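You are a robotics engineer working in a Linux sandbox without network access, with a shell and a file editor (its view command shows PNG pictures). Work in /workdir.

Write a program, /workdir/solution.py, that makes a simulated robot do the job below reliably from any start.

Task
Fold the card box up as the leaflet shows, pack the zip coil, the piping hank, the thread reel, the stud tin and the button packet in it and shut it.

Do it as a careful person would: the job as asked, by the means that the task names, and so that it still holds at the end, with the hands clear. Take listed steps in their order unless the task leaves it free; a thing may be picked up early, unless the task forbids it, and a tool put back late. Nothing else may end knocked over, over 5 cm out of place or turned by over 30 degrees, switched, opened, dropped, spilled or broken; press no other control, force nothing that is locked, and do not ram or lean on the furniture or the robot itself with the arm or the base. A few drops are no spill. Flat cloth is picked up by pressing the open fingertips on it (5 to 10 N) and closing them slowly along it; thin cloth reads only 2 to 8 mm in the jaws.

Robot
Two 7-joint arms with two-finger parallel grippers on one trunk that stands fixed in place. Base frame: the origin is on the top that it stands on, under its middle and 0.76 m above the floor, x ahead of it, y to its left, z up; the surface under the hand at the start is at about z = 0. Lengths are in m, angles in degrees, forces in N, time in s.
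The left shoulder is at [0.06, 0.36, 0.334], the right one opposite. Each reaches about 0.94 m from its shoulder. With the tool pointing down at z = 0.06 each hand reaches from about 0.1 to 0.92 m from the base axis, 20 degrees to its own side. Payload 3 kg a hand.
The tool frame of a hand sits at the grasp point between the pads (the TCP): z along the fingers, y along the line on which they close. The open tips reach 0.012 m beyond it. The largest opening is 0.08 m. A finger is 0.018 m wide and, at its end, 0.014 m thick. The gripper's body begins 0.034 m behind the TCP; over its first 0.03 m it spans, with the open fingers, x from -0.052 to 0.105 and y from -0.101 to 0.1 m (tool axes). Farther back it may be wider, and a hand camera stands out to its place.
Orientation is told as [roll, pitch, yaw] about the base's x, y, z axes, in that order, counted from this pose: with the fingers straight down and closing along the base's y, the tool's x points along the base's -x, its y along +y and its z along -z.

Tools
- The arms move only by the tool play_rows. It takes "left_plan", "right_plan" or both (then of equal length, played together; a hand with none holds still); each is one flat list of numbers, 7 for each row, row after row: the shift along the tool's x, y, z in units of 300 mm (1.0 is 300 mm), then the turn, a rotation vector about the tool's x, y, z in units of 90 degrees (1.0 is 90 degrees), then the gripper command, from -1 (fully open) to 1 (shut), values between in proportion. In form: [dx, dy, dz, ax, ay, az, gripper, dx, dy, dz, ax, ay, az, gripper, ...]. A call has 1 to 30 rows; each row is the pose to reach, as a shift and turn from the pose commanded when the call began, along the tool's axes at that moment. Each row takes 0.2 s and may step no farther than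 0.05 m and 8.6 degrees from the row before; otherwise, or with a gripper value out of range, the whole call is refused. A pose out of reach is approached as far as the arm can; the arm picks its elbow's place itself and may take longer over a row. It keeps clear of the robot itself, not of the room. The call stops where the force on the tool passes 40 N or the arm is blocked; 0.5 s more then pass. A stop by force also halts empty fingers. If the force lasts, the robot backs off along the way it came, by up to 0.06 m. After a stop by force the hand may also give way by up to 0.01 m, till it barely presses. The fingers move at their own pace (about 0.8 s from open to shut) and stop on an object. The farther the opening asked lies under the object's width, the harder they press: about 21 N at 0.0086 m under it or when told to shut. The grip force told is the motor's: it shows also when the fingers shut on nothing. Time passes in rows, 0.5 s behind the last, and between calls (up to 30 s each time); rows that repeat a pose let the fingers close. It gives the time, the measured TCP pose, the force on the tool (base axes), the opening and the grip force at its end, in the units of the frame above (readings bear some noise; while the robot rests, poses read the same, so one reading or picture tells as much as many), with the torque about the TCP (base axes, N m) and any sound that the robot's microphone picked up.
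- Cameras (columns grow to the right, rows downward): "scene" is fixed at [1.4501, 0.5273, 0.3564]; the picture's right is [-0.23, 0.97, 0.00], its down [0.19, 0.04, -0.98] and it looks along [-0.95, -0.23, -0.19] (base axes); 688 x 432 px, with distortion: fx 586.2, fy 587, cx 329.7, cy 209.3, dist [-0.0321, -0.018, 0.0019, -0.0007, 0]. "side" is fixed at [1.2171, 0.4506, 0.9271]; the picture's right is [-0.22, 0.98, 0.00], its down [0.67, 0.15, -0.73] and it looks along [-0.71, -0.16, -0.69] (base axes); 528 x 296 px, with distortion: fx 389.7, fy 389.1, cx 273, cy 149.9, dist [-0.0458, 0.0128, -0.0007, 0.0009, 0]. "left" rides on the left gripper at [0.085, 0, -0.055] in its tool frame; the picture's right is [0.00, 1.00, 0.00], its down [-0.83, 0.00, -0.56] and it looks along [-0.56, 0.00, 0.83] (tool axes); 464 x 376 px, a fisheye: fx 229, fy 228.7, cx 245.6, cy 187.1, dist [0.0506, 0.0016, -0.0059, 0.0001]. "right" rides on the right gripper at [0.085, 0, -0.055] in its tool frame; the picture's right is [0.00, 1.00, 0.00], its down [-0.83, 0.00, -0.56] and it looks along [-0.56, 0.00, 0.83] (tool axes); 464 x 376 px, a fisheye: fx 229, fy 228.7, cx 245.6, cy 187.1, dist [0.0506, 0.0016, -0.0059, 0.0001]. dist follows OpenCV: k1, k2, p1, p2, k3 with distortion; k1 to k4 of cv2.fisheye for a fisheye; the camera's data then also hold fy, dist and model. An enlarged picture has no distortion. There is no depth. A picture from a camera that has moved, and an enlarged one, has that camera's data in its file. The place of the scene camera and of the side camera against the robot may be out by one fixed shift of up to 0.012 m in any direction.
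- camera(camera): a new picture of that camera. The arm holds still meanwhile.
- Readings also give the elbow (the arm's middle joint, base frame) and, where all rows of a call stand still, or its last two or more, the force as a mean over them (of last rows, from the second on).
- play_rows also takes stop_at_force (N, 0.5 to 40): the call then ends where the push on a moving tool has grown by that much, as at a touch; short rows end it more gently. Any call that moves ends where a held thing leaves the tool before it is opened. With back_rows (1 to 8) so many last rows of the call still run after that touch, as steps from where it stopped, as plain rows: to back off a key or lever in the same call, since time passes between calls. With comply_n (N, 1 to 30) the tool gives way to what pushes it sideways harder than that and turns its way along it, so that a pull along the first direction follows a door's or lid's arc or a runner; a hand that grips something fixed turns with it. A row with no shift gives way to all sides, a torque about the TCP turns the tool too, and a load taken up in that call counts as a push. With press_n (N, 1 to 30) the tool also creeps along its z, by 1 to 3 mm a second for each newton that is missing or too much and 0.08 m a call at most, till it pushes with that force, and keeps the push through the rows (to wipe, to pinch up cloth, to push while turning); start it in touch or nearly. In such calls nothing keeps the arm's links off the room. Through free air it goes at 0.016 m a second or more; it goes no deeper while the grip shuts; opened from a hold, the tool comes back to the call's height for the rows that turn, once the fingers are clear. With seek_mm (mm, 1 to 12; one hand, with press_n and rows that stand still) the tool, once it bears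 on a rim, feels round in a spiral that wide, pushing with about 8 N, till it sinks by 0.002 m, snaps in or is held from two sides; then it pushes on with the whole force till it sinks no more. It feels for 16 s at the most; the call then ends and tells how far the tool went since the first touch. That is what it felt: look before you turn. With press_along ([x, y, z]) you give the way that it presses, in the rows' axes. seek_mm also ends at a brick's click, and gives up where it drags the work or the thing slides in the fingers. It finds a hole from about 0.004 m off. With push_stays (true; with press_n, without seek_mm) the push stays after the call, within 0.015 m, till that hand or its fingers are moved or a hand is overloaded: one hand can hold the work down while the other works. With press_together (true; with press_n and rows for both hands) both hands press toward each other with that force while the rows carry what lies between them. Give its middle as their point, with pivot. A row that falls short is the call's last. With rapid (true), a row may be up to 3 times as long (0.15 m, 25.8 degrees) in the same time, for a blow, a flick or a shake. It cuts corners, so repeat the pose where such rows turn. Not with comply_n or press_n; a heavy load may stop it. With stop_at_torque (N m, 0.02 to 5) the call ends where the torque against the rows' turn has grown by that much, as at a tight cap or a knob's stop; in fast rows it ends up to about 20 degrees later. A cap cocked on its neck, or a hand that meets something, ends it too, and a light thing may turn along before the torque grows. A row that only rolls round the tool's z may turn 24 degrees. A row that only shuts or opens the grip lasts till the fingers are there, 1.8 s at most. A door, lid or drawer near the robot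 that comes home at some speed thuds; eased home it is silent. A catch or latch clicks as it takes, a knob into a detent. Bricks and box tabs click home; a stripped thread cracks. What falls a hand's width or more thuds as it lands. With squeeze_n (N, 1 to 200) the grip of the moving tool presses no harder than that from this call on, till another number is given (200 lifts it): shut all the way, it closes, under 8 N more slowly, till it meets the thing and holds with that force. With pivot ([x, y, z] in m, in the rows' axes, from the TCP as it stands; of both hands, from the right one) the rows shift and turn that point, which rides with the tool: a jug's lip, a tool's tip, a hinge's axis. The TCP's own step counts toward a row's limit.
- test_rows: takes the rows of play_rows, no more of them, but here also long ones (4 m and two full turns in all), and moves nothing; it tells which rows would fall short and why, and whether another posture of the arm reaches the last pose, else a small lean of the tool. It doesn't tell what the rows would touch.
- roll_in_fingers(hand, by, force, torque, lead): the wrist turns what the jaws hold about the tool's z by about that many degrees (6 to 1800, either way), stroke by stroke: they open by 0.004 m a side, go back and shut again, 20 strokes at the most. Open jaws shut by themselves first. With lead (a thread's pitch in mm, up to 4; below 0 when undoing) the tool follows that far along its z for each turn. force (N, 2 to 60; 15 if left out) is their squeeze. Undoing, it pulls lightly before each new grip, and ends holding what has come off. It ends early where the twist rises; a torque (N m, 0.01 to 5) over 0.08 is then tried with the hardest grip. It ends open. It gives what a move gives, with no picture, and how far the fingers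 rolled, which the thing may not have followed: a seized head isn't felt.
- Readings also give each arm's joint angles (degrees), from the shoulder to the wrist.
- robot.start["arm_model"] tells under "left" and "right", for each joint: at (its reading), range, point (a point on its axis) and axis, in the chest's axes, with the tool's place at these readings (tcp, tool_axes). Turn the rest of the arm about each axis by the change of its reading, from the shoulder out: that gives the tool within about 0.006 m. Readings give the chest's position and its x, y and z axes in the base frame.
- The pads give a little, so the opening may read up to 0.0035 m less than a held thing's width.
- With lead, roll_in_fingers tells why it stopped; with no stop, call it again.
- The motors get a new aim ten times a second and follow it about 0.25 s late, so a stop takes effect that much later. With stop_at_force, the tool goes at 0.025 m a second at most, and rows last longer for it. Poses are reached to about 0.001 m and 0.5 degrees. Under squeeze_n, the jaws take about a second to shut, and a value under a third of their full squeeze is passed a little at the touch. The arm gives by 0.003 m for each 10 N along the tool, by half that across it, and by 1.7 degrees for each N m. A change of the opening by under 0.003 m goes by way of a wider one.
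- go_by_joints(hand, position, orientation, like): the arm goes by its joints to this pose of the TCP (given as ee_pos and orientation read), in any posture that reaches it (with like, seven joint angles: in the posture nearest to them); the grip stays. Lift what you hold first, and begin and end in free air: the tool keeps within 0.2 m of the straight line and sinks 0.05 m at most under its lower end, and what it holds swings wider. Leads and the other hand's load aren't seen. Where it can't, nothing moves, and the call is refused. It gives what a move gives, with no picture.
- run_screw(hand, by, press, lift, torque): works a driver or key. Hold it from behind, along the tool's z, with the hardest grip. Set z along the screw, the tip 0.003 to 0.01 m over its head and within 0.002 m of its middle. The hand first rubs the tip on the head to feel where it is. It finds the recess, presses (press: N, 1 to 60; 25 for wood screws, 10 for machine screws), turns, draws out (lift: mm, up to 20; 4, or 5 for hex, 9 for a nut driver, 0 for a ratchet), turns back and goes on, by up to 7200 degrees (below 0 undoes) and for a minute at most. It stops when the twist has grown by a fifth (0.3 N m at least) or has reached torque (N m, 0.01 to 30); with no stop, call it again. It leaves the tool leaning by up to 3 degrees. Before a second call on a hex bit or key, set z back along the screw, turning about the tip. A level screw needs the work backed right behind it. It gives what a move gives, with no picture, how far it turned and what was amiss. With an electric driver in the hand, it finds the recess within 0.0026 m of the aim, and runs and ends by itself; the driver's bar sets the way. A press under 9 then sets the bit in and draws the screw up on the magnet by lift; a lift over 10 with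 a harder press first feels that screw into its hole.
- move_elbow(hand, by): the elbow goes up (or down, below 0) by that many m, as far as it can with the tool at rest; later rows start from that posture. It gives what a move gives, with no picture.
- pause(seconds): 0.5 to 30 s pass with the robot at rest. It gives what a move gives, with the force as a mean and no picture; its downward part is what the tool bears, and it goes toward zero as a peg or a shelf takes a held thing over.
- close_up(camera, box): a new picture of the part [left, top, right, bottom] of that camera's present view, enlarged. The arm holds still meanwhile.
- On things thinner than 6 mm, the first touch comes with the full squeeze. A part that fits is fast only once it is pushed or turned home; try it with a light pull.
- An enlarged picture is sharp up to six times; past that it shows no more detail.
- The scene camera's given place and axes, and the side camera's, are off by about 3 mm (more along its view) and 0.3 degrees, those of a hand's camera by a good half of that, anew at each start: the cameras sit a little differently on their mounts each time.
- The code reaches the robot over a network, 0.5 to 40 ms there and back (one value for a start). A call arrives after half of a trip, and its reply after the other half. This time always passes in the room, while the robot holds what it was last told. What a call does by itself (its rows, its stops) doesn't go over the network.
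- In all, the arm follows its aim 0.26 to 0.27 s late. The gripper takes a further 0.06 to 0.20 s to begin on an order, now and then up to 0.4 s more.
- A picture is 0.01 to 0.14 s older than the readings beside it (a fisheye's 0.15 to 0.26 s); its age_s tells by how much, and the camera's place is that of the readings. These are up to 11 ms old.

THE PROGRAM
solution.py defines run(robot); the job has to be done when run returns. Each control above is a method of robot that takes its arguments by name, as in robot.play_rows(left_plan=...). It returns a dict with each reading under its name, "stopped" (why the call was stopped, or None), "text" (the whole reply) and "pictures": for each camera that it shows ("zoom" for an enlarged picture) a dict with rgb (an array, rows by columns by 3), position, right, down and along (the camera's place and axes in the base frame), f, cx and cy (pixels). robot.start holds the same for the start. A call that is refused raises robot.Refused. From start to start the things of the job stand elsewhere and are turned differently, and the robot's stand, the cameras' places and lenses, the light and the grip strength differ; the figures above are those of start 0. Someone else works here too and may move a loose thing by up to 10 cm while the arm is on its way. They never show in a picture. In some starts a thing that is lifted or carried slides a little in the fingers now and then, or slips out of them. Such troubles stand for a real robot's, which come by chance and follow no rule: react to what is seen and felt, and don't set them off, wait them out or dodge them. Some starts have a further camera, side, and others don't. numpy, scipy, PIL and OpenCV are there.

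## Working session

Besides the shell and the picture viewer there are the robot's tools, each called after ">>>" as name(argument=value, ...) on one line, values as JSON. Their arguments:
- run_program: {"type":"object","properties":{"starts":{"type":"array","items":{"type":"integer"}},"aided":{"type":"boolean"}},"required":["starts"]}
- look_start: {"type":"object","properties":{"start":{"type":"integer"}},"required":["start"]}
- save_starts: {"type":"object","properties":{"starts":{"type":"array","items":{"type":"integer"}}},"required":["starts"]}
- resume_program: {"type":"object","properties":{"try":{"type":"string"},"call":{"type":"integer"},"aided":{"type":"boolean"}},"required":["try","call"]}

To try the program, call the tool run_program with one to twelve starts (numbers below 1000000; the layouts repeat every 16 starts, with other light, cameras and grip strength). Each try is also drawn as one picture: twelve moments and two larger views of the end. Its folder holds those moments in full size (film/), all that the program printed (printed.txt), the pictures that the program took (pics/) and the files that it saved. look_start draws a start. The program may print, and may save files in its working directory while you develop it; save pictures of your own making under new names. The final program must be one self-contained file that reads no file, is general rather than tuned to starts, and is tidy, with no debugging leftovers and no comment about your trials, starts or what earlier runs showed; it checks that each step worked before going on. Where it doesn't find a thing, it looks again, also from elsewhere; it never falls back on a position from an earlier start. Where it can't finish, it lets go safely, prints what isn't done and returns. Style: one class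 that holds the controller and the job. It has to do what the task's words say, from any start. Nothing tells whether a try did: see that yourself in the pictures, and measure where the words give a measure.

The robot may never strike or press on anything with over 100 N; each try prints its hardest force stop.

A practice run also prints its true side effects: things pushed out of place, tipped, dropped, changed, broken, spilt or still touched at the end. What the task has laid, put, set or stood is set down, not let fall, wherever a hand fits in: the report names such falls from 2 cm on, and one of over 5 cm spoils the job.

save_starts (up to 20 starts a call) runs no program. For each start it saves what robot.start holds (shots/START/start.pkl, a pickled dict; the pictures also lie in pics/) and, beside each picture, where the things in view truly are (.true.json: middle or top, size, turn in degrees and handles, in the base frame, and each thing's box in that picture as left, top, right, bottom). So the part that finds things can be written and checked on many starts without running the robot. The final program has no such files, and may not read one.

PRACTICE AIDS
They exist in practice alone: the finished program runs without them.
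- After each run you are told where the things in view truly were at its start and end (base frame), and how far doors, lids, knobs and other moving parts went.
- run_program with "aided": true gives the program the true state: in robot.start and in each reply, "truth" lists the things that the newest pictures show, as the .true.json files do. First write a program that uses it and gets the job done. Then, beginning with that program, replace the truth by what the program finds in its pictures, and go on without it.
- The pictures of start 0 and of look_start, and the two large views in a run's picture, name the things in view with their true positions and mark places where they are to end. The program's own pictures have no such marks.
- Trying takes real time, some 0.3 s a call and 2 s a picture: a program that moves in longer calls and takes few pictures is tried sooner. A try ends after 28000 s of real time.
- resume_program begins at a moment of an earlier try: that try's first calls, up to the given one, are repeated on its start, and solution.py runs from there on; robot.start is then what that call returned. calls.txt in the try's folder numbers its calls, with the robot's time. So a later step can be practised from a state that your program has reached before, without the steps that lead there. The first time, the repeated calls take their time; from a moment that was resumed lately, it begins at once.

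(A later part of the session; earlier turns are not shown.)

```bash
cd /workdir && cat src/6_job.py aid.py e_main.py fake.py dryall.sh drysum.sh
```

```text
    # ----------------------------------------------------------------------------------------------------- folding

    def stop_at(self, point, rotation):
        return dict(zip(("point", "rotation"), self.on_table(point, rotation)))

    def hold_down(self, plan, newtons):
        """Sets the hand that holds the card, and so begins a fold."""
        hand, (spot, facing) = OTHER[plan["hand"]], plan["hold"]["poses"][1]
        point, rotation = self.on_table(spot, facing)
        self.busy += [hand, plan["hand"]]
        if plan["hold"].get("pinch"):
            self.move(hand, dict(point=above(point), rotation=rotation, opening=0.03), point + Z * 0.003, step=0.02, squeeze_n=200)
            self.take(hand)
        else:
            inside = self.on_table(spot * [1, 0.76, 1])[0]
            self.move(hand, dict(point=above(point), rotation=rotation, opening=0), inside + Z * 0.04, inside + Z * 0.01,
                      dict(point=point + Z * 0.005, step=0.01), dict(point=point + Z * 0.002, step=0.004),
                      dict(point=point - Z * newtons / 8000, step=0.0012), squeeze_n=200)
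        if not self.push(hand, -Z, newtons, 0.0008):
            raise InterruptedError("nothing under the hand that holds")

    def poke(self, hand, point, rotation, out, newtons):
        """Sets the fingers against a flap's edge with a force; gives how far the aim then lies from `point`."""
        start = point + out * 0.005
        self.move(hand, dict(point=np.r_[start[:2], self.aim[hand][0][2]], rotation=rotation, opening=0), start + Z * 0.008,
                  dict(point=point + out * 0.004, step=0.003), squeeze_n=200)
        self.move(hand, self.aim[hand][0] + Z * (point - self.pose(hand)[0])[2] - out * 0.005, step=0.0008)
        self.push(hand, -out, newtons, 0.0005, ease=newtons < 5)
        return self.aim[hand][0] - point

    def flap_stops(self, plan, name, angles):
        return [self.stop_at(*flap_pose(self.angles, name, plan["work"]["style"], angle)) for angle in angles]

    def crack_flap(self, plan, name):
        """Lifts a flat flap by friction on its edge, far enough for it to keep a gap that a finger can get under."""
        hand, out = plan["hand"], place_frame(self.place)[0] @ crease(name, self.angles)[2]
        newtons, top, bow = (14, 28, 0.007) if name == "front wall" else (12.5, 31, 0.002)
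        stops = self.flap_stops(plan, name, np.linspace(self.angles[name], top, 13))
        offset = self.poke(hand, stops[0]["point"], stops[0]["rotation"], out, newtons)
        self.move(hand, *[stop["point"] + offset - out * bow * k * k for stop, k in zip(stops, np.linspace(0, 1, 13))][1:])
        print('   crack', (self.force(hand) @ out).round(1))
        self.move(hand, self.aim[hand][0] + out * 0.032, step=0.008)
        self.measure([name], [hand, "zoom"])

    def straighten(self, name):
        """Takes a wall and the panels beyond it for one straight flap with the same outer edge."""
        if name in CHAINS:
            shares = {"wall top": 0.52, "inner wall": 0.46} if name == "front wall" else {"lid": 0.76}
            self.angles.update(flap_state(self.angles, name, self.angles[name] + sum(k * self.angles[n] for n, k in shares.items())))

    def lift_lid(self):
        """Breaks the back wall's crease by lifting the lid by one of its wings."""
        plan = self.stage(lambda: lift_job(self.angles), [lambda: flap_job({**self.angles, "back wall": 15}, "back wall")])
        hand = plan["hand"]
        self.hold_down(plan, 22)
        angles = np.r_[np.linspace(self.angles["back wall"], LIFT, 21), np.linspace(LIFT, 18, 9)]
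        stops = [self.stop_at(*lift_pose(self.angles, plan["work"]["wing"], plan["work"]["style"], angle)) for angle in angles]
        self.move(hand, dict(stops[0], point=above(stops[0]["point"]), opening=0.04), stops[0], step=0.025, squeeze_n=200)
        if self.take(hand, squeeze=12) > 0.001:
            self.move(hand, *stops[1:21])
            self.angles["back wall"] = 17
            self.peak(plan)
            self.move(hand, *stops[21:])

    def fold_flap(self, name, ahead):
        """Breaks a flat flap's crease with a small lift, then gets behind its edge and folds it over."""
        if name == "back wall" and self.angles[name] < 8:
            return self.lift_lid()
        goal = OVERFOLD[name]
        plan = self.stage(lambda: flap_job(self.angles, name), ahead)
        hand, out = plan["hand"], place_frame(self.place)[0] @ crease(name, self.angles)[2]
        self.hold_down(plan, 16 if name == "back wall" else 27)
        for _ in range(4):
            self.straighten(name)
            if edge_height(name, self.angles[name]) > 0.002:
                break
            self.crack_flap(plan, name)
        else:
            return
        start = self.angles[name]
        angles = np.r_[np.arange(start, 64, 3.5), np.arange(max(64, start), goal, 6), goal]
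        stops = self.flap_stops(plan, name, angles)
        newtons, bow = {"front wall": (5, 0.0015), "back wall": (2.5, 0)}.get(name, (6, 0.0015))
        offset = self.poke(hand, stops[0]["point"], stops[0]["rotation"], out, newtons * (start < 25))
        for stop, a in zip(stops, angles):
            stop["point"] += offset * np.interp(a, [64, 90], [1, 0]) - out * np.interp(a - start, [0, 20, 35, 60], [0, bow, bow, 0])
        self.move(hand, *[stop for stop, a in zip(stops[1:], angles[1:]) if a < 134], step=0.012)
        self.angles.update(SPRUNG[name])
        if goal > 134:
            self.move(hand, *[stop for stop, a in zip(stops, angles) if a >= 134], step=0.001 if name in SIDES else 0.0015)
        self.peak(plan)
        height = self.pose(hand)[0][2]
        back = [stop for stop, a in zip(stops, angles) if a > 55 and (a < 134 or stop["point"][2] > height)][::-2]
        self.move(hand, *back, back[-1]["point"] + out * (0.3 * reach_of(name) if name in CHAINS else 0.008), step=0.01)

    def fold_ear(self, name, ahead):
        """Pinches an ear, turns it well past its place and back."""
        plan = self.stage(lambda: ear_job(self.angles, name), ahead)
        hand, style, goal = plan["hand"], plan["work"]["style"], OVERFOLD[name]
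        self.hold_down(plan, 12)
        if name in EARS[:2] or self.angles[name] < 55:
            angles = np.r_[np.linspace((self.angles[name], 85), (goal, 85), 22), np.linspace((goal, 85), (84, 87), 10), [(82, 92)]]
            stops = [self.stop_at(*ear_pose(self.angles, name, style, *pair)) for pair in angles]
            self.move(hand, dict(stops[0], point=above(stops[0]["point"]), opening=0.06), stops[0], step=0.025, squeeze_n=200)
            if self.take(hand) < 0.001:
                return
            self.move(hand, *stops[1:23])
            self.angles.update(SPRUNG[name])
            self.move(hand, *stops[23:])
            self.release(hand)
        if name in EARS[2:]:
            self.crimp_ear(hand, name, style)

    def crimp_ear(self, hand, name, style):
        """Squeezes a back ear flat against its side. An ear that stayed over the back wall would keep that from rising."""
        behind, ahead, shut = (self.stop_at(*crimp_pose(name, style, *spot)) for spot in ((-0.045, 0.015), (0.031, 0.015), (0.034, 0)))
        self.move(hand, above(self.aim[hand][0], 0.085), dict(behind, point=above(behind["point"], 0.085), opening=0.05),
                  dict(behind, step=0.025), dict(ahead, step=0.008), squeeze_n=200)
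        self.move(hand, dict(point=(ahead["point"] + shut["point"]) / 2, opening=0.03, step=0.004), dict(shut, opening=0.012, step=0.004))
        print('   crimp', self.take(hand, 4, 12))
        del self.gripping[hand]
        self.move(hand, dict(opening=0.03), dict(ahead, opening=0.05, step=0.006), dict(behind, step=0.012), squeeze_n=200)

    def upright_side(self, name):
        """Pinches a side so that it stands upright. While it leans outwards its ear sticks up and blocks the inner wall."""
        plan = self.plan_alone([option([self.on_table(*g["pose"])], g["merit"], grip=g)
                                for g in grip_options(self.angles) if g["panel"] == name], 0.04)
        if plan and self.take_postures(plan["postures"]) and self.confirm_place():
            self.drag(plan["hand"], plan["work"]["grip"], [])
            self.let_go()
            self.measure(SIDES)

    def roll_front(self, ahead):
        """Rolls the inner wall over the ears, squeezes the double wall and presses its tabs into their slots."""
        self.stage(lambda: roll_job(self.angles), ahead, arms=False)
        for side in SIDES:
            if self.angles[side] < 79:
                self.upright_side(side)
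        plan = self.stage(lambda: roll_job(self.angles))
        hand, style = plan["hand"], (plan["work"]["poses"][0][1], plan["work"]["along"])
        self.hold_down(plan, 22)
        first, *path = [dict(self.stop_at(*jaw_pose(*style, x, z, width)), opening=width / 1000, step=0.012 if x > 90 else 0.004)
                        for x, z, width in roll_path(self.angles)]
        self.move(hand, dict(first, point=above(first["point"]), step=0.04), dict(first, step=0.025), squeeze_n=200)
        self.angles.update({"front wall": 50, "wall top": 50, "inner wall": 40})
        self.move(hand, *path, dict(self.stop_at(*squeeze_pose(*style, 41, 22)), opening=0.041, step=0.002))
        self.gripping[hand] = 0.08
        if self.squeeze_front(hand, style):
            self.heard = ""
            self.grip(hand, 0, 3, squeeze_n=12)
            self.move(hand, *[self.stop_at(*jaw_pose(*style, 83.5, z, 0)) for z in (22, 9)], step=0.001)
            self.push(hand, -Z, 27, 0.001)
            self.peak(plan)
            if "click" in self.heard:
                self.angles.update(SPRUNG["inner wall"])
                self.gripping[hand], self.locked = 0.03, True

    def squeeze_front(self, hand, style):
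        """Rocks the jaws on the double wall till the tabs have scraped across the floor; tells whether they have."""
        gap = 31.0
        for _ in range(5):
            for tilt, lead in ((22, 3), (22, 6), (22, 6), (15, 1), (7, 1), (0, 1)):
                c, s = np.cos(np.radians(tilt)), np.sin(np.radians(tilt))
                width = (gap + 17.5 * s) / c
                stop = self.stop_at(*squeeze_pose(*style, width - lead * (gap > 12), tilt))
                self.move(hand, dict(stop, opening=max(width - 10, 0) / 1000, step=0.002), {}, squeeze_n=24)
                gap = 1000 * self.readings[f"{hand}_grip_width"] * c - 17.5 * s
                print('%.0f' % gap, end=' ')
            if gap < 10.5:
                return gap > 5
        return False

    # ---------------------------------------------------------------------------------------- packing and shutting

    def pick_options(self, name, place):
        """Ways to take a thing whose fingers keep clear of the other things, and whose hand keeps clear of the box."""
        (centre, yaw), options = self.goods[name], []
        point, blocks = np.r_[centre, 0.004 + GRIP_HEIGHT], dict(enumerate(self.card_blocks(place, [self.angles])))
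        for start in (yaw, yaw + 180) if GOODS[name][1] else range(0, 360, 15):
            rotation = turn(Z, start) @ DOWN
            fingers = point + finger_points(GOODS[name][0] + 0.02) @ rotation.T
            room = min([norm(fingers[:, :2] - c).min() - np.hypot(GOODS[n][0], GOODS[n][1] or 0) / 2
                        for n, (c, _) in self.goods.items() if n != name] + [0.01])
            if (hand_room(np.linspace(point, above(point), 3), rotation, 0.08, blocks) > [0.004, 0.011, 0.011]).all():
                options.append(option([(point, rotation)], room))
        return options

    def plan_pick(self, name, place):
        tray, self.tray = self.tray, (*self.tray[:3], self.tray[3] * [1, 1, 0])
        plan, self.tray = self.plan_alone(self.pick_options(name, place), 0.08, ("left",), place), tray
        return plan

    def carry_job(self, name):
        return dict(pack_job(self.angles, name, [n for n in GOODS if n not in self.goods]), needs=functools.partial(self.plan_pick, name))

    def pack(self, name):
        hand, width, packed = "left", GOODS[name][0], [n for n in GOODS if n not in self.goods]
        self.stage(lambda: self.carry_job(name), [functools.partial(self.carry_job, n) for n in self.goods if n != name], False)
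        plan = self.plan_pick(name, self.place)
        if plan is None or not self.take_postures(plan["postures"]):
            return
        stops = [self.stop_at(*pose) for pose in plan["work"]["poses"]]
        if not self.confirm_thing(name):
            return
        self.busy.append(hand)
        self.move(hand, dict(stops[0], opening=width + 0.02), dict(stops[1], step=0.02), squeeze_n=200)
        print('   grip', self.take(hand, squeeze=20), self.force(hand))
        self.move(hand, stops[0], step=0.025)
        plan = self.plan_job(pack_job(self.angles, name, packed), self.place)
        if plan is None or not self.take_postures(plan["postures"]):
            return
        stops = [self.stop_at(*pose) for pose in plan["work"]["poses"]]
        self.look('carry ' + name, ('left',))
        print('   tilt', plan["work"]["merit"] / -0.0008, 'carried', self.readings[f"{hand}_grip_width"], self.force(hand))
        self.move(hand, stops[0], stops[1]["point"] + Z * 0.02, step=0.02)
        with contextlib.suppress(InterruptedError):
            self.move(hand, stops[1]["point"] - Z * 0.001, step=0.003, stop_at_force=4)
        print('   set', self.readings[f"{hand}_grip_width"], self.force(hand))
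        del self.goods[name]

    def pack_all(self):
        """Packs the middle of the box first, then what lies nearest to the left arm, whose hand leans over the rest."""
        while self.goods:
            name = min(self.goods, key=lambda n: (n != "thread reel") * norm(self.on_table(np.r_[GOODS[n][3], 0])[0] - FOOT["left"]))
            self.insist(f"pack the {name}", lambda: self.pack(name), [], lambda: name not in self.goods)

    def shut_lid(self):
        """Raises the lid, looks where that has left the box, and steers the tuck in. A lid that sticks is eased and tried anew."""
        plan = self.stage(lambda: shut_job(self.angles))
        hand, poses = plan["hand"], [shut_pose(plan["work"]["style"], *spot) for spot in shut_path(self.angles)]
        stops = [self.stop_at(*pose) for pose in poses]
        self.busy.append(hand)
        self.heard = ""
        self.move(hand, dict(stops[0], opening=0.08), stops[1], step=0.02, squeeze_n=200)
        self.move(hand, *stops[2:8], step=0.012)
        self.peak(plan)
        self.move(hand, *stops[8:10], step=0.008, stop_at_force=15)
        for _ in range(3):
            self.angles.update({"back wall": 89, "lid": 52})
            self.locate_box()
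            stops = [self.stop_at(*pose) for pose in poses]
            with contextlib.suppress(InterruptedError):
                for stop in stops[9:]:
                    self.move(hand, stop, step=0.004, stop_at_force=15)
                    self.peak(plan)
            self.push(hand, -Z, 12, 0.001)
            self.peak(plan)
            print('   rest', self.pose(hand)[0][2] - stops[-1]["point"][2], self.heard[-40:])
            if self.pose(hand)[0][2] < stops[-1]["point"][2] + 0.004:
                self.angles.update({"back wall": 90, "lid": 90})
                self.move(hand, self.aim[hand][0] + Z * 0.012, step=0.002)
                self.peak(plan)
                return self.move(hand, dict(point=self.aim[hand][0] + Z * 0.03, step=0.004), above(self.aim[hand][0], 0.23), step=0.015)
            self.move(hand, self.aim[hand][0] + Z * 0.02, stops[9], step=0.006)

    # ----------------------------------------------------------------------------------------------------- the job

    def insist(self, task, work, panels, done, tries=4):
        """Works at a step, lets go and looks, until the step is seen to be done."""
        for _ in range(tries):
            if done():
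                return
            print(task)
            with contextlib.suppress(InterruptedError):
                work()
            self.let_go()
            self.measure(panels)
        if not done():
            raise RuntimeError(f"it didn't manage to {task}")

    def fold(self, name, following=None):
        """Folds a panel; the place for it is chosen with an eye to the fold that follows."""
        ahead = [lambda: fold_job({**self.angles, **SPRUNG[name]}, following)] if following else []
        work = self.roll_front if name == "inner wall" else functools.partial(self.fold_ear if "ear" in name else self.fold_flap, name)
        self.insist(f"fold the {name}", lambda: work(ahead), list(SPRUNG[name]),
                    lambda: self.locked if name == "inner wall" else self.angles[name] > LEAST[name])

import json, time, pickle
np.set_printoptions(suppress=True)
def project(pic,P):
    d=np.asarray(P,float)-pic['position']
    x,y,z=d@pic['right'],d@pic['down'],d@pic['along']
    k=pic.get('dist')
    if pic.get('model')=='fisheye':
        r=np.hypot(x,y)+1e-12; t=np.arctan2(r,z); t2=t*t
        s=t*(1+t2*(k[0]+t2*(k[1]+t2*(k[2]+t2*k[3]))))/r; a,b=x*s,y*s
    else:
        z=np.maximum(z,1e-6); a,b=x/z,y/z
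        if k is not None:
            r2=np.minimum(a*a+b*b,2); g=1+r2*(k[0]+r2*(k[1]+r2*k[4]))
            a,b=a*g+2*k[2]*a*b+k[3]*(r2+2*a*a),b*g+k[2]*(r2+2*b*b)+2*k[3]*a*b
    return np.stack([pic['f']*a+pic['cx'],pic.get('fy',pic['f'])*b+pic['cy']],-1)
NAMES = {n: 'card box ' + n.replace('wing', 'lid wing').replace('tuck', 'lid flap') for n in PANELS}
EDGES = [(.301,-.117,.448),(.406,-.085,.49),(.289,-.112,.45),(.35,-.107,.44),(.391,-.145,.44),(.313,-.113,.437),(.313,-.133,.5),(.324,-.156,.442),(.374,-.169,.44),(.377,-.113,.44),(.398,-.11,.435),(.277,.01,.525),(.407,-.137,.43),(.381,-.038,.485),(.328,-.099,.447),(.344,-.152,.45)]
class Aided(BoxPacker):
    def __init__(s, robot):
        s.T = {}; s.fresh = {}; s.looks = []; s.log = []; s.t0 = time.process_time(); super().__init__(robot); s.note(robot.start); s.scene = robot.start['pictures'].get('scene'); s.table_edge = .43; s.set_tray((.68, .25), 0); s.set_leaf((.35, -.1), -170)
    def note(s, r):
        s.log.append({k: v for k, v in r.items() if k.startswith(('left_', 'right_')) or k == 'time'})
        tr = r.get('truth')
        for t in (tr['things'] if isinstance(tr, dict) else tr or []): s.T[t['name']] = t; s.fresh[t['name']] = t
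        for l in r.get('text', '').split('\n'):
            if 'out of reach' in l or 'heard' in l and l != 'heard: click': print('!!', l[:170])
        if r.get('stopped'): print('STOP', r['stopped'][:75])
    def call(s, control, **k):
        try: r = super().call(control, **k)
        except s.robot.Refused as e: print('REF', end=' '); s.log.append(dict(refused=k, now={h: s.readings[h+'_joint angles'] for h in HANDS}, text=str(e))); raise
        s.note(r); s.log[-1]['call'] = control; s.log[-1]['like'] = k.get('like'); return r
    def set_tray(s, c, yaw): s.tray = (turn(Z, yaw), np.array([*c[:2], 0.]), np.array([-.08, -.135, -.05]), np.array([.08, .135, .033]))
    def set_leaf(s, c, yaw):
        a = np.radians(yaw); e = np.array([np.cos(a), np.sin(a), 0]); n = np.array([np.sin(a), -np.cos(a), 0]); up = Z*np.cos(.52)-n*np.sin(.52); o = np.array([*c[:2], 0])+n*.0965
        s.leaflet = (np.stack([e, up, np.cross(e, up)], 1), o, np.array([-.21, 0, -.004]), np.array([.21, .305, .004]))
        s.leaflet_foot = (np.stack([e, -n, Z], 1), o, np.array([-.21, 0, -1]), np.array([.21, .19, 1]))
    def truth(s):
        b = s.T['card box']; yaw = b['yaw']-90; ref = 0 if s.place is None else s.place[2]
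        A = {n: s.fresh[m]['now'] for n in PANELS for m in (NAMES[n],) if m in s.fresh and 'now' in s.fresh[m]}
        return np.array([*b['centre'][:2], (yaw-ref+180) % 360-180+ref]), A
    def update(s, names=()):
        if 'leaflet' in s.T: s.set_leaf(s.T['leaflet']['centre'], s.T['leaflet']['yaw']); s.table_edge = min(EDGES, key=lambda e: np.hypot(*(np.array(e[:2])-s.T['leaflet']['centre'][:2])))[2]
        if 'notions tray' in s.T: s.set_tray(s.T['notions tray']['centre'], s.T['notions tray']['yaw'])
        elif 'piping hank' in s.T: t = s.T['piping hank']; s.set_tray(t['centre']+turn(Z, t['yaw'])@[.036, 0, 0], t['yaw'])
        s.place, A = s.truth(); s.angles.update({n: a for n, a in A.items() if n in names or abs(a) > 6 or abs(s.angles[n]) > 6})
    def find_goods(s): s.goods = {n: (np.array(s.T[n]['centre'][:2]), s.T[n]['yaw']+(90 if (s.T[n]['size'][0]-GOODS[n][0])**2 < (s.T[n]['size'][1]-GOODS[n][0])**2 else 0)) for n in GOODS}
    def look(s, tag, cams=('zoom', 'left', 'right')):
        s.fresh = {}; pics = {}
        if s.place is None: cams = ('scene', 'left', 'right')
        for c in cams:
            if c == 'zoom':
                px = project(s.scene, s.on_table(np.zeros(3))[0] + card_rim(s.angles) @ place_frame(s.place)[0].T); h, w = s.scene['rgb'].shape[:2]
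                box = np.r_[np.maximum(px.min(0) - 20, 0), np.minimum(px.max(0) + 20, [w, h])].round().astype(int).tolist()
                r = s.call('close_up', camera='scene', box=box)
            elif c == 'tray':
                px = project(s.scene, s.tray[1] + np.array([(x, y, z) for x in (-.11, .11) for y in (-.16, .16) for z in (0, .04)]) @ s.tray[0].T); h, w = s.scene['rgb'].shape[:2]
                r = s.call('close_up', camera='scene', box=np.r_[np.maximum(px.min(0) - 10, 0), np.minimum(px.max(0) + 10, [w, h])].round().astype(int).tolist())
            else: r = s.call('camera', camera=c)
            pics.update({k: dict(v, rgb=cv2.imencode('.png', v['rgb'])[1].tobytes()) for k, v in r.get('pictures', {}).items()})
        s.looks.append(dict(tag=tag, pics=pics, truth=s.fresh, place=s.place, angles=dict(s.angles), readings={k: v for k, v in s.readings.items() if k.startswith(('left_', 'right_', 'time'))}))
        if pics: pickle.dump(s.looks[-1], open('look%03d.pkl' % len(s.looks), 'wb'))
    def state(s, A=None): return ' '.join('%s:%.0f' % (''.join(w[0] for w in n.split()).upper() if ' ' in n else n, a) for n, a in (A or s.angles).items() if abs(a) > 1)
    def locate_box(s): s.look('locate'); s.update(); print('   at', s.place.round(3))
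    def confirm_place(s):
        s.look('confirm', ('zoom',)); old = s.place; s.update()
        if place_span(old, s.place) > .006: print('   MOVED', old, s.place); return False
        return True
    def confirm_thing(s, name):
        s.look('pick ' + name, ('left', 'tray')); old = dict(s.goods); s.find_goods(); s.goods = {n: s.goods[n] for n in old}
        if norm(old[name][0] - s.goods[name][0]) > .004: print('   THING MOVED', old[name], s.goods[name]); return False
        return True
    def measure(s, names, hands=None): s.look('measure ' + ','.join(names), hands or ('zoom', 'left', 'right')); s.update(names); print('   t=%.0f cpu=%.0f' % (s.readings['time'], time.process_time()-s.t0), s.state(), s.place.round(3))
    def peak(s, plan):
        h = plan['hand']; s.look('peak', (h, 'zoom')); F = place_frame(s.place)[0].T
        print('   peak F', (F@s.force(h)).round(1), 'H', (F@s.force(OTHER[h])).round(1), 'w', s.readings[h+'_grip_width'], s.state(s.truth()[1]), s.truth()[0].round(3))
    def stage(s, *a, **k):
        p = super().stage(*a, **k); ori = lambda R: Rotation.from_matrix(R@DOWN).as_euler('xyz', degrees=True).round()
        print('  %s works, clear %.3f' % (p['hand'], p['clear']), ori(p['work']['poses'][1][1]), *(('hold', p['hold']['poses'][1][0].round(3), ori(p['hold']['poses'][1][1])) if p['hold'] else ())); return p
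    def slide_box(s, way): print('  slide', way[0].round(3), '->', way[-1].round(3), 'room %.3f' % s.room_for_box(way, card_rim(s.angles)).min(), 'cpu=%.0f' % (time.process_time()-s.t0)); super().slide_box(way)
def run(robot):
    b = Aided(robot)
    try: b.locate_box(); print(b.state()); job(b)
    finally: json.dump(b.log, open('log.json', 'w'), default=list)
def run(robot):
    import traceback, sys
    with open('out.txt', 'w') as f, contextlib.redirect_stdout(sys.stdout if type(robot).__name__ == 'Fake' else f):
        b = Aided(robot); end = 'ok'
        try: b.update(); b.locate_box(); job(b)
        except Exception as e: traceback.print_exc(file=sys.stdout); end = repr(e)
        finally: json.dump(b.log, open('log.json', 'w'), default=list)
    print(end[:100])
def job(b):
    b.look('tray', ('tray',)); b.update(); b.find_goods(); names = list(OVERFOLD)
    for n, m in zip(names, names[1:] + [None]): b.fold(n, m)
    b.look('tray', ('tray',)); b.find_goods()
    b.pack_all()
    try: b.insist('shut', b.shut_lid, ['lid', 'back wall'], lambda: b.angles['lid'] > 84 and b.fresh.get('card box lid', {}).get('now', 0) > 84, 2)
    finally: b.call('pause', seconds=10); b.measure(list(PANELS))
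"""python3 fake.py N : dry-runs solution.py (kinematics only)"""
import pickle,json,glob,sys,time,numpy as np
import dry as S
from dry import Rotation as Rot
def o2R(o): return Rot.from_euler('xyz',o,degrees=True).as_matrix()@S.DOWN
class Fake:
    class Refused(Exception): pass
    def __init__(s,i):
        s.start=pickle.load(open(f'shots/{i}/start.pkl','rb')); T={}
        for f in glob.glob(f'shots/{i}/pics/*.true.json'):
            for t in json.load(open(f))['things']: T[t['name']]=t
        s.start['truth']=list(T.values()); s.st={k:v for k,v in s.start.items() if k not in ('truth','pictures')}; s.st['stopped']=None; s.st['text']=''; s.n=0
    def go_by_joints(s,hand,position,orientation,like=None):
        s.st['time']+=1.2+np.abs(np.array(like)-s.st[hand+'_joint angles']).max()/45
        s.st.update({hand+'_ee_pos':position,hand+'_orientation':orientation,hand+'_joint angles':like}); return dict(s.st)
    def play_rows(s,**k):
        for h in S.HANDS:
            if h+'_plan' not in k: continue
            rows=np.array(k[h+'_plan']).reshape(-1,7); assert 0<len(rows)<=30 and np.isfinite(rows).all() and np.abs(rows[:,6]).max()<=1
            d=np.diff(np.vstack([np.zeros(7),rows]),axis=0); assert np.linalg.norm(d[:,:3],axis=1).max()*.3<=.05 and np.linalg.norm(d[:,3:6],axis=1).max()*90<=8.6,'step too long'
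            p=np.array(s.st[h+'_ee_pos']); R=o2R(s.st[h+'_orientation']); q=np.radians(S.SIGNS[h]*s.st[h+'_joint angles']+S.OFFSETS)[None]
            for r in rows:
                P=p+R@r[:3]*.3; Q=R@Rot.from_rotvec(r[3:6]*np.pi/2).as_matrix(); q,e=S.follow(h,q,P[None],Q[None])
            if e>.002 or (q<S.LIMITS[h][0]).any() or (q>S.LIMITS[h][1]).any(): print('FAKE out of reach',h,e,np.degrees(q).round())
            w=(1-rows[-1,6])*.04; w=.074 if abs(w-.066)<1e-6 else max(w,.009 if k.get('squeeze_n')==24 else .003)
            s.st.update({h+'_ee_pos':P.tolist(),h+'_orientation':Rot.from_matrix(Q@S.DOWN).as_euler('xyz',degrees=True).tolist(),h+'_joint angles':S.SIGNS[h]*(np.degrees(q[0])-S.OFFSETS),h+'_grip_width':w})
        s.st['time']+=len(rows)*.2+.5; return dict(s.st,text='heard: click')
    def camera(s,**k): return dict(s.st)
    close_up=pause=camera
A=S.Aided; up=A.update
def update(s,names=()):
    if s.place is None: up(s)
A.look=lambda s,*a:None; A.update=update; A.peak=lambda s,p:None; A.push=lambda s,*a,**k:True
def measure(s,names,hands=None):
    if hands: s.angles[names[0]]=8; return
    if 'side' in ' '.join(names) and len(names)==1:
        for e in S.EARS:
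            if e.split()[0]==names[0].split()[0]: s.angles[e]=-35
    if 'back ear' in ' '.join(names): s.angles[names[0]]=90
    if 'lid' in names[:1]: s.angles['lid']=90; s.fresh['card box lid']=dict(now=90)
    if names[:1]==['back wall'] and s.angles['back wall']<8: s.angles['back wall']=15
    print('   t=%.0f cpu=%.0f'%(s.readings['time'],time.process_time()-s.t0),s.place.round(3))
A.measure=measure
if __name__=='__main__':
    S.FULL=len(sys.argv)>2; S.run(Fake(int(sys.argv[1])))
#!/bin/sh
export OMP_NUM_THREADS=1 OPENBLAS_NUM_THREADS=1
cat src/[1-8]*.py aid.py e_main.py > dry.py; rm -f w/f/*
echo ${@:-0 1 2 3 4 5 6 7 8 9 10 11 12 13 14 15} | tr ' ' '\n' | xargs -P ${P:-2} -I{} sh -c 'timeout 900 python3 -u fake.py {} > w/f/{}.txt 2>&1'
#!/bin/sh
for f in $(ls w/f | sort -n); do g=w/f/$f; echo ${f%.txt} slides $(grep -c slide $g) $(grep "t=" $g | tail -1 | cut -c1-22) OOR $(grep -c FAKE $g) minclear $(grep -o "clear [0-9.]*" $g | cut -c9- | sort | head -3) "|" $(grep "^fold\|^pack\|^shut" $g | tail -1) $(tail -1 $g | grep Error | cut -c1-70); done
```

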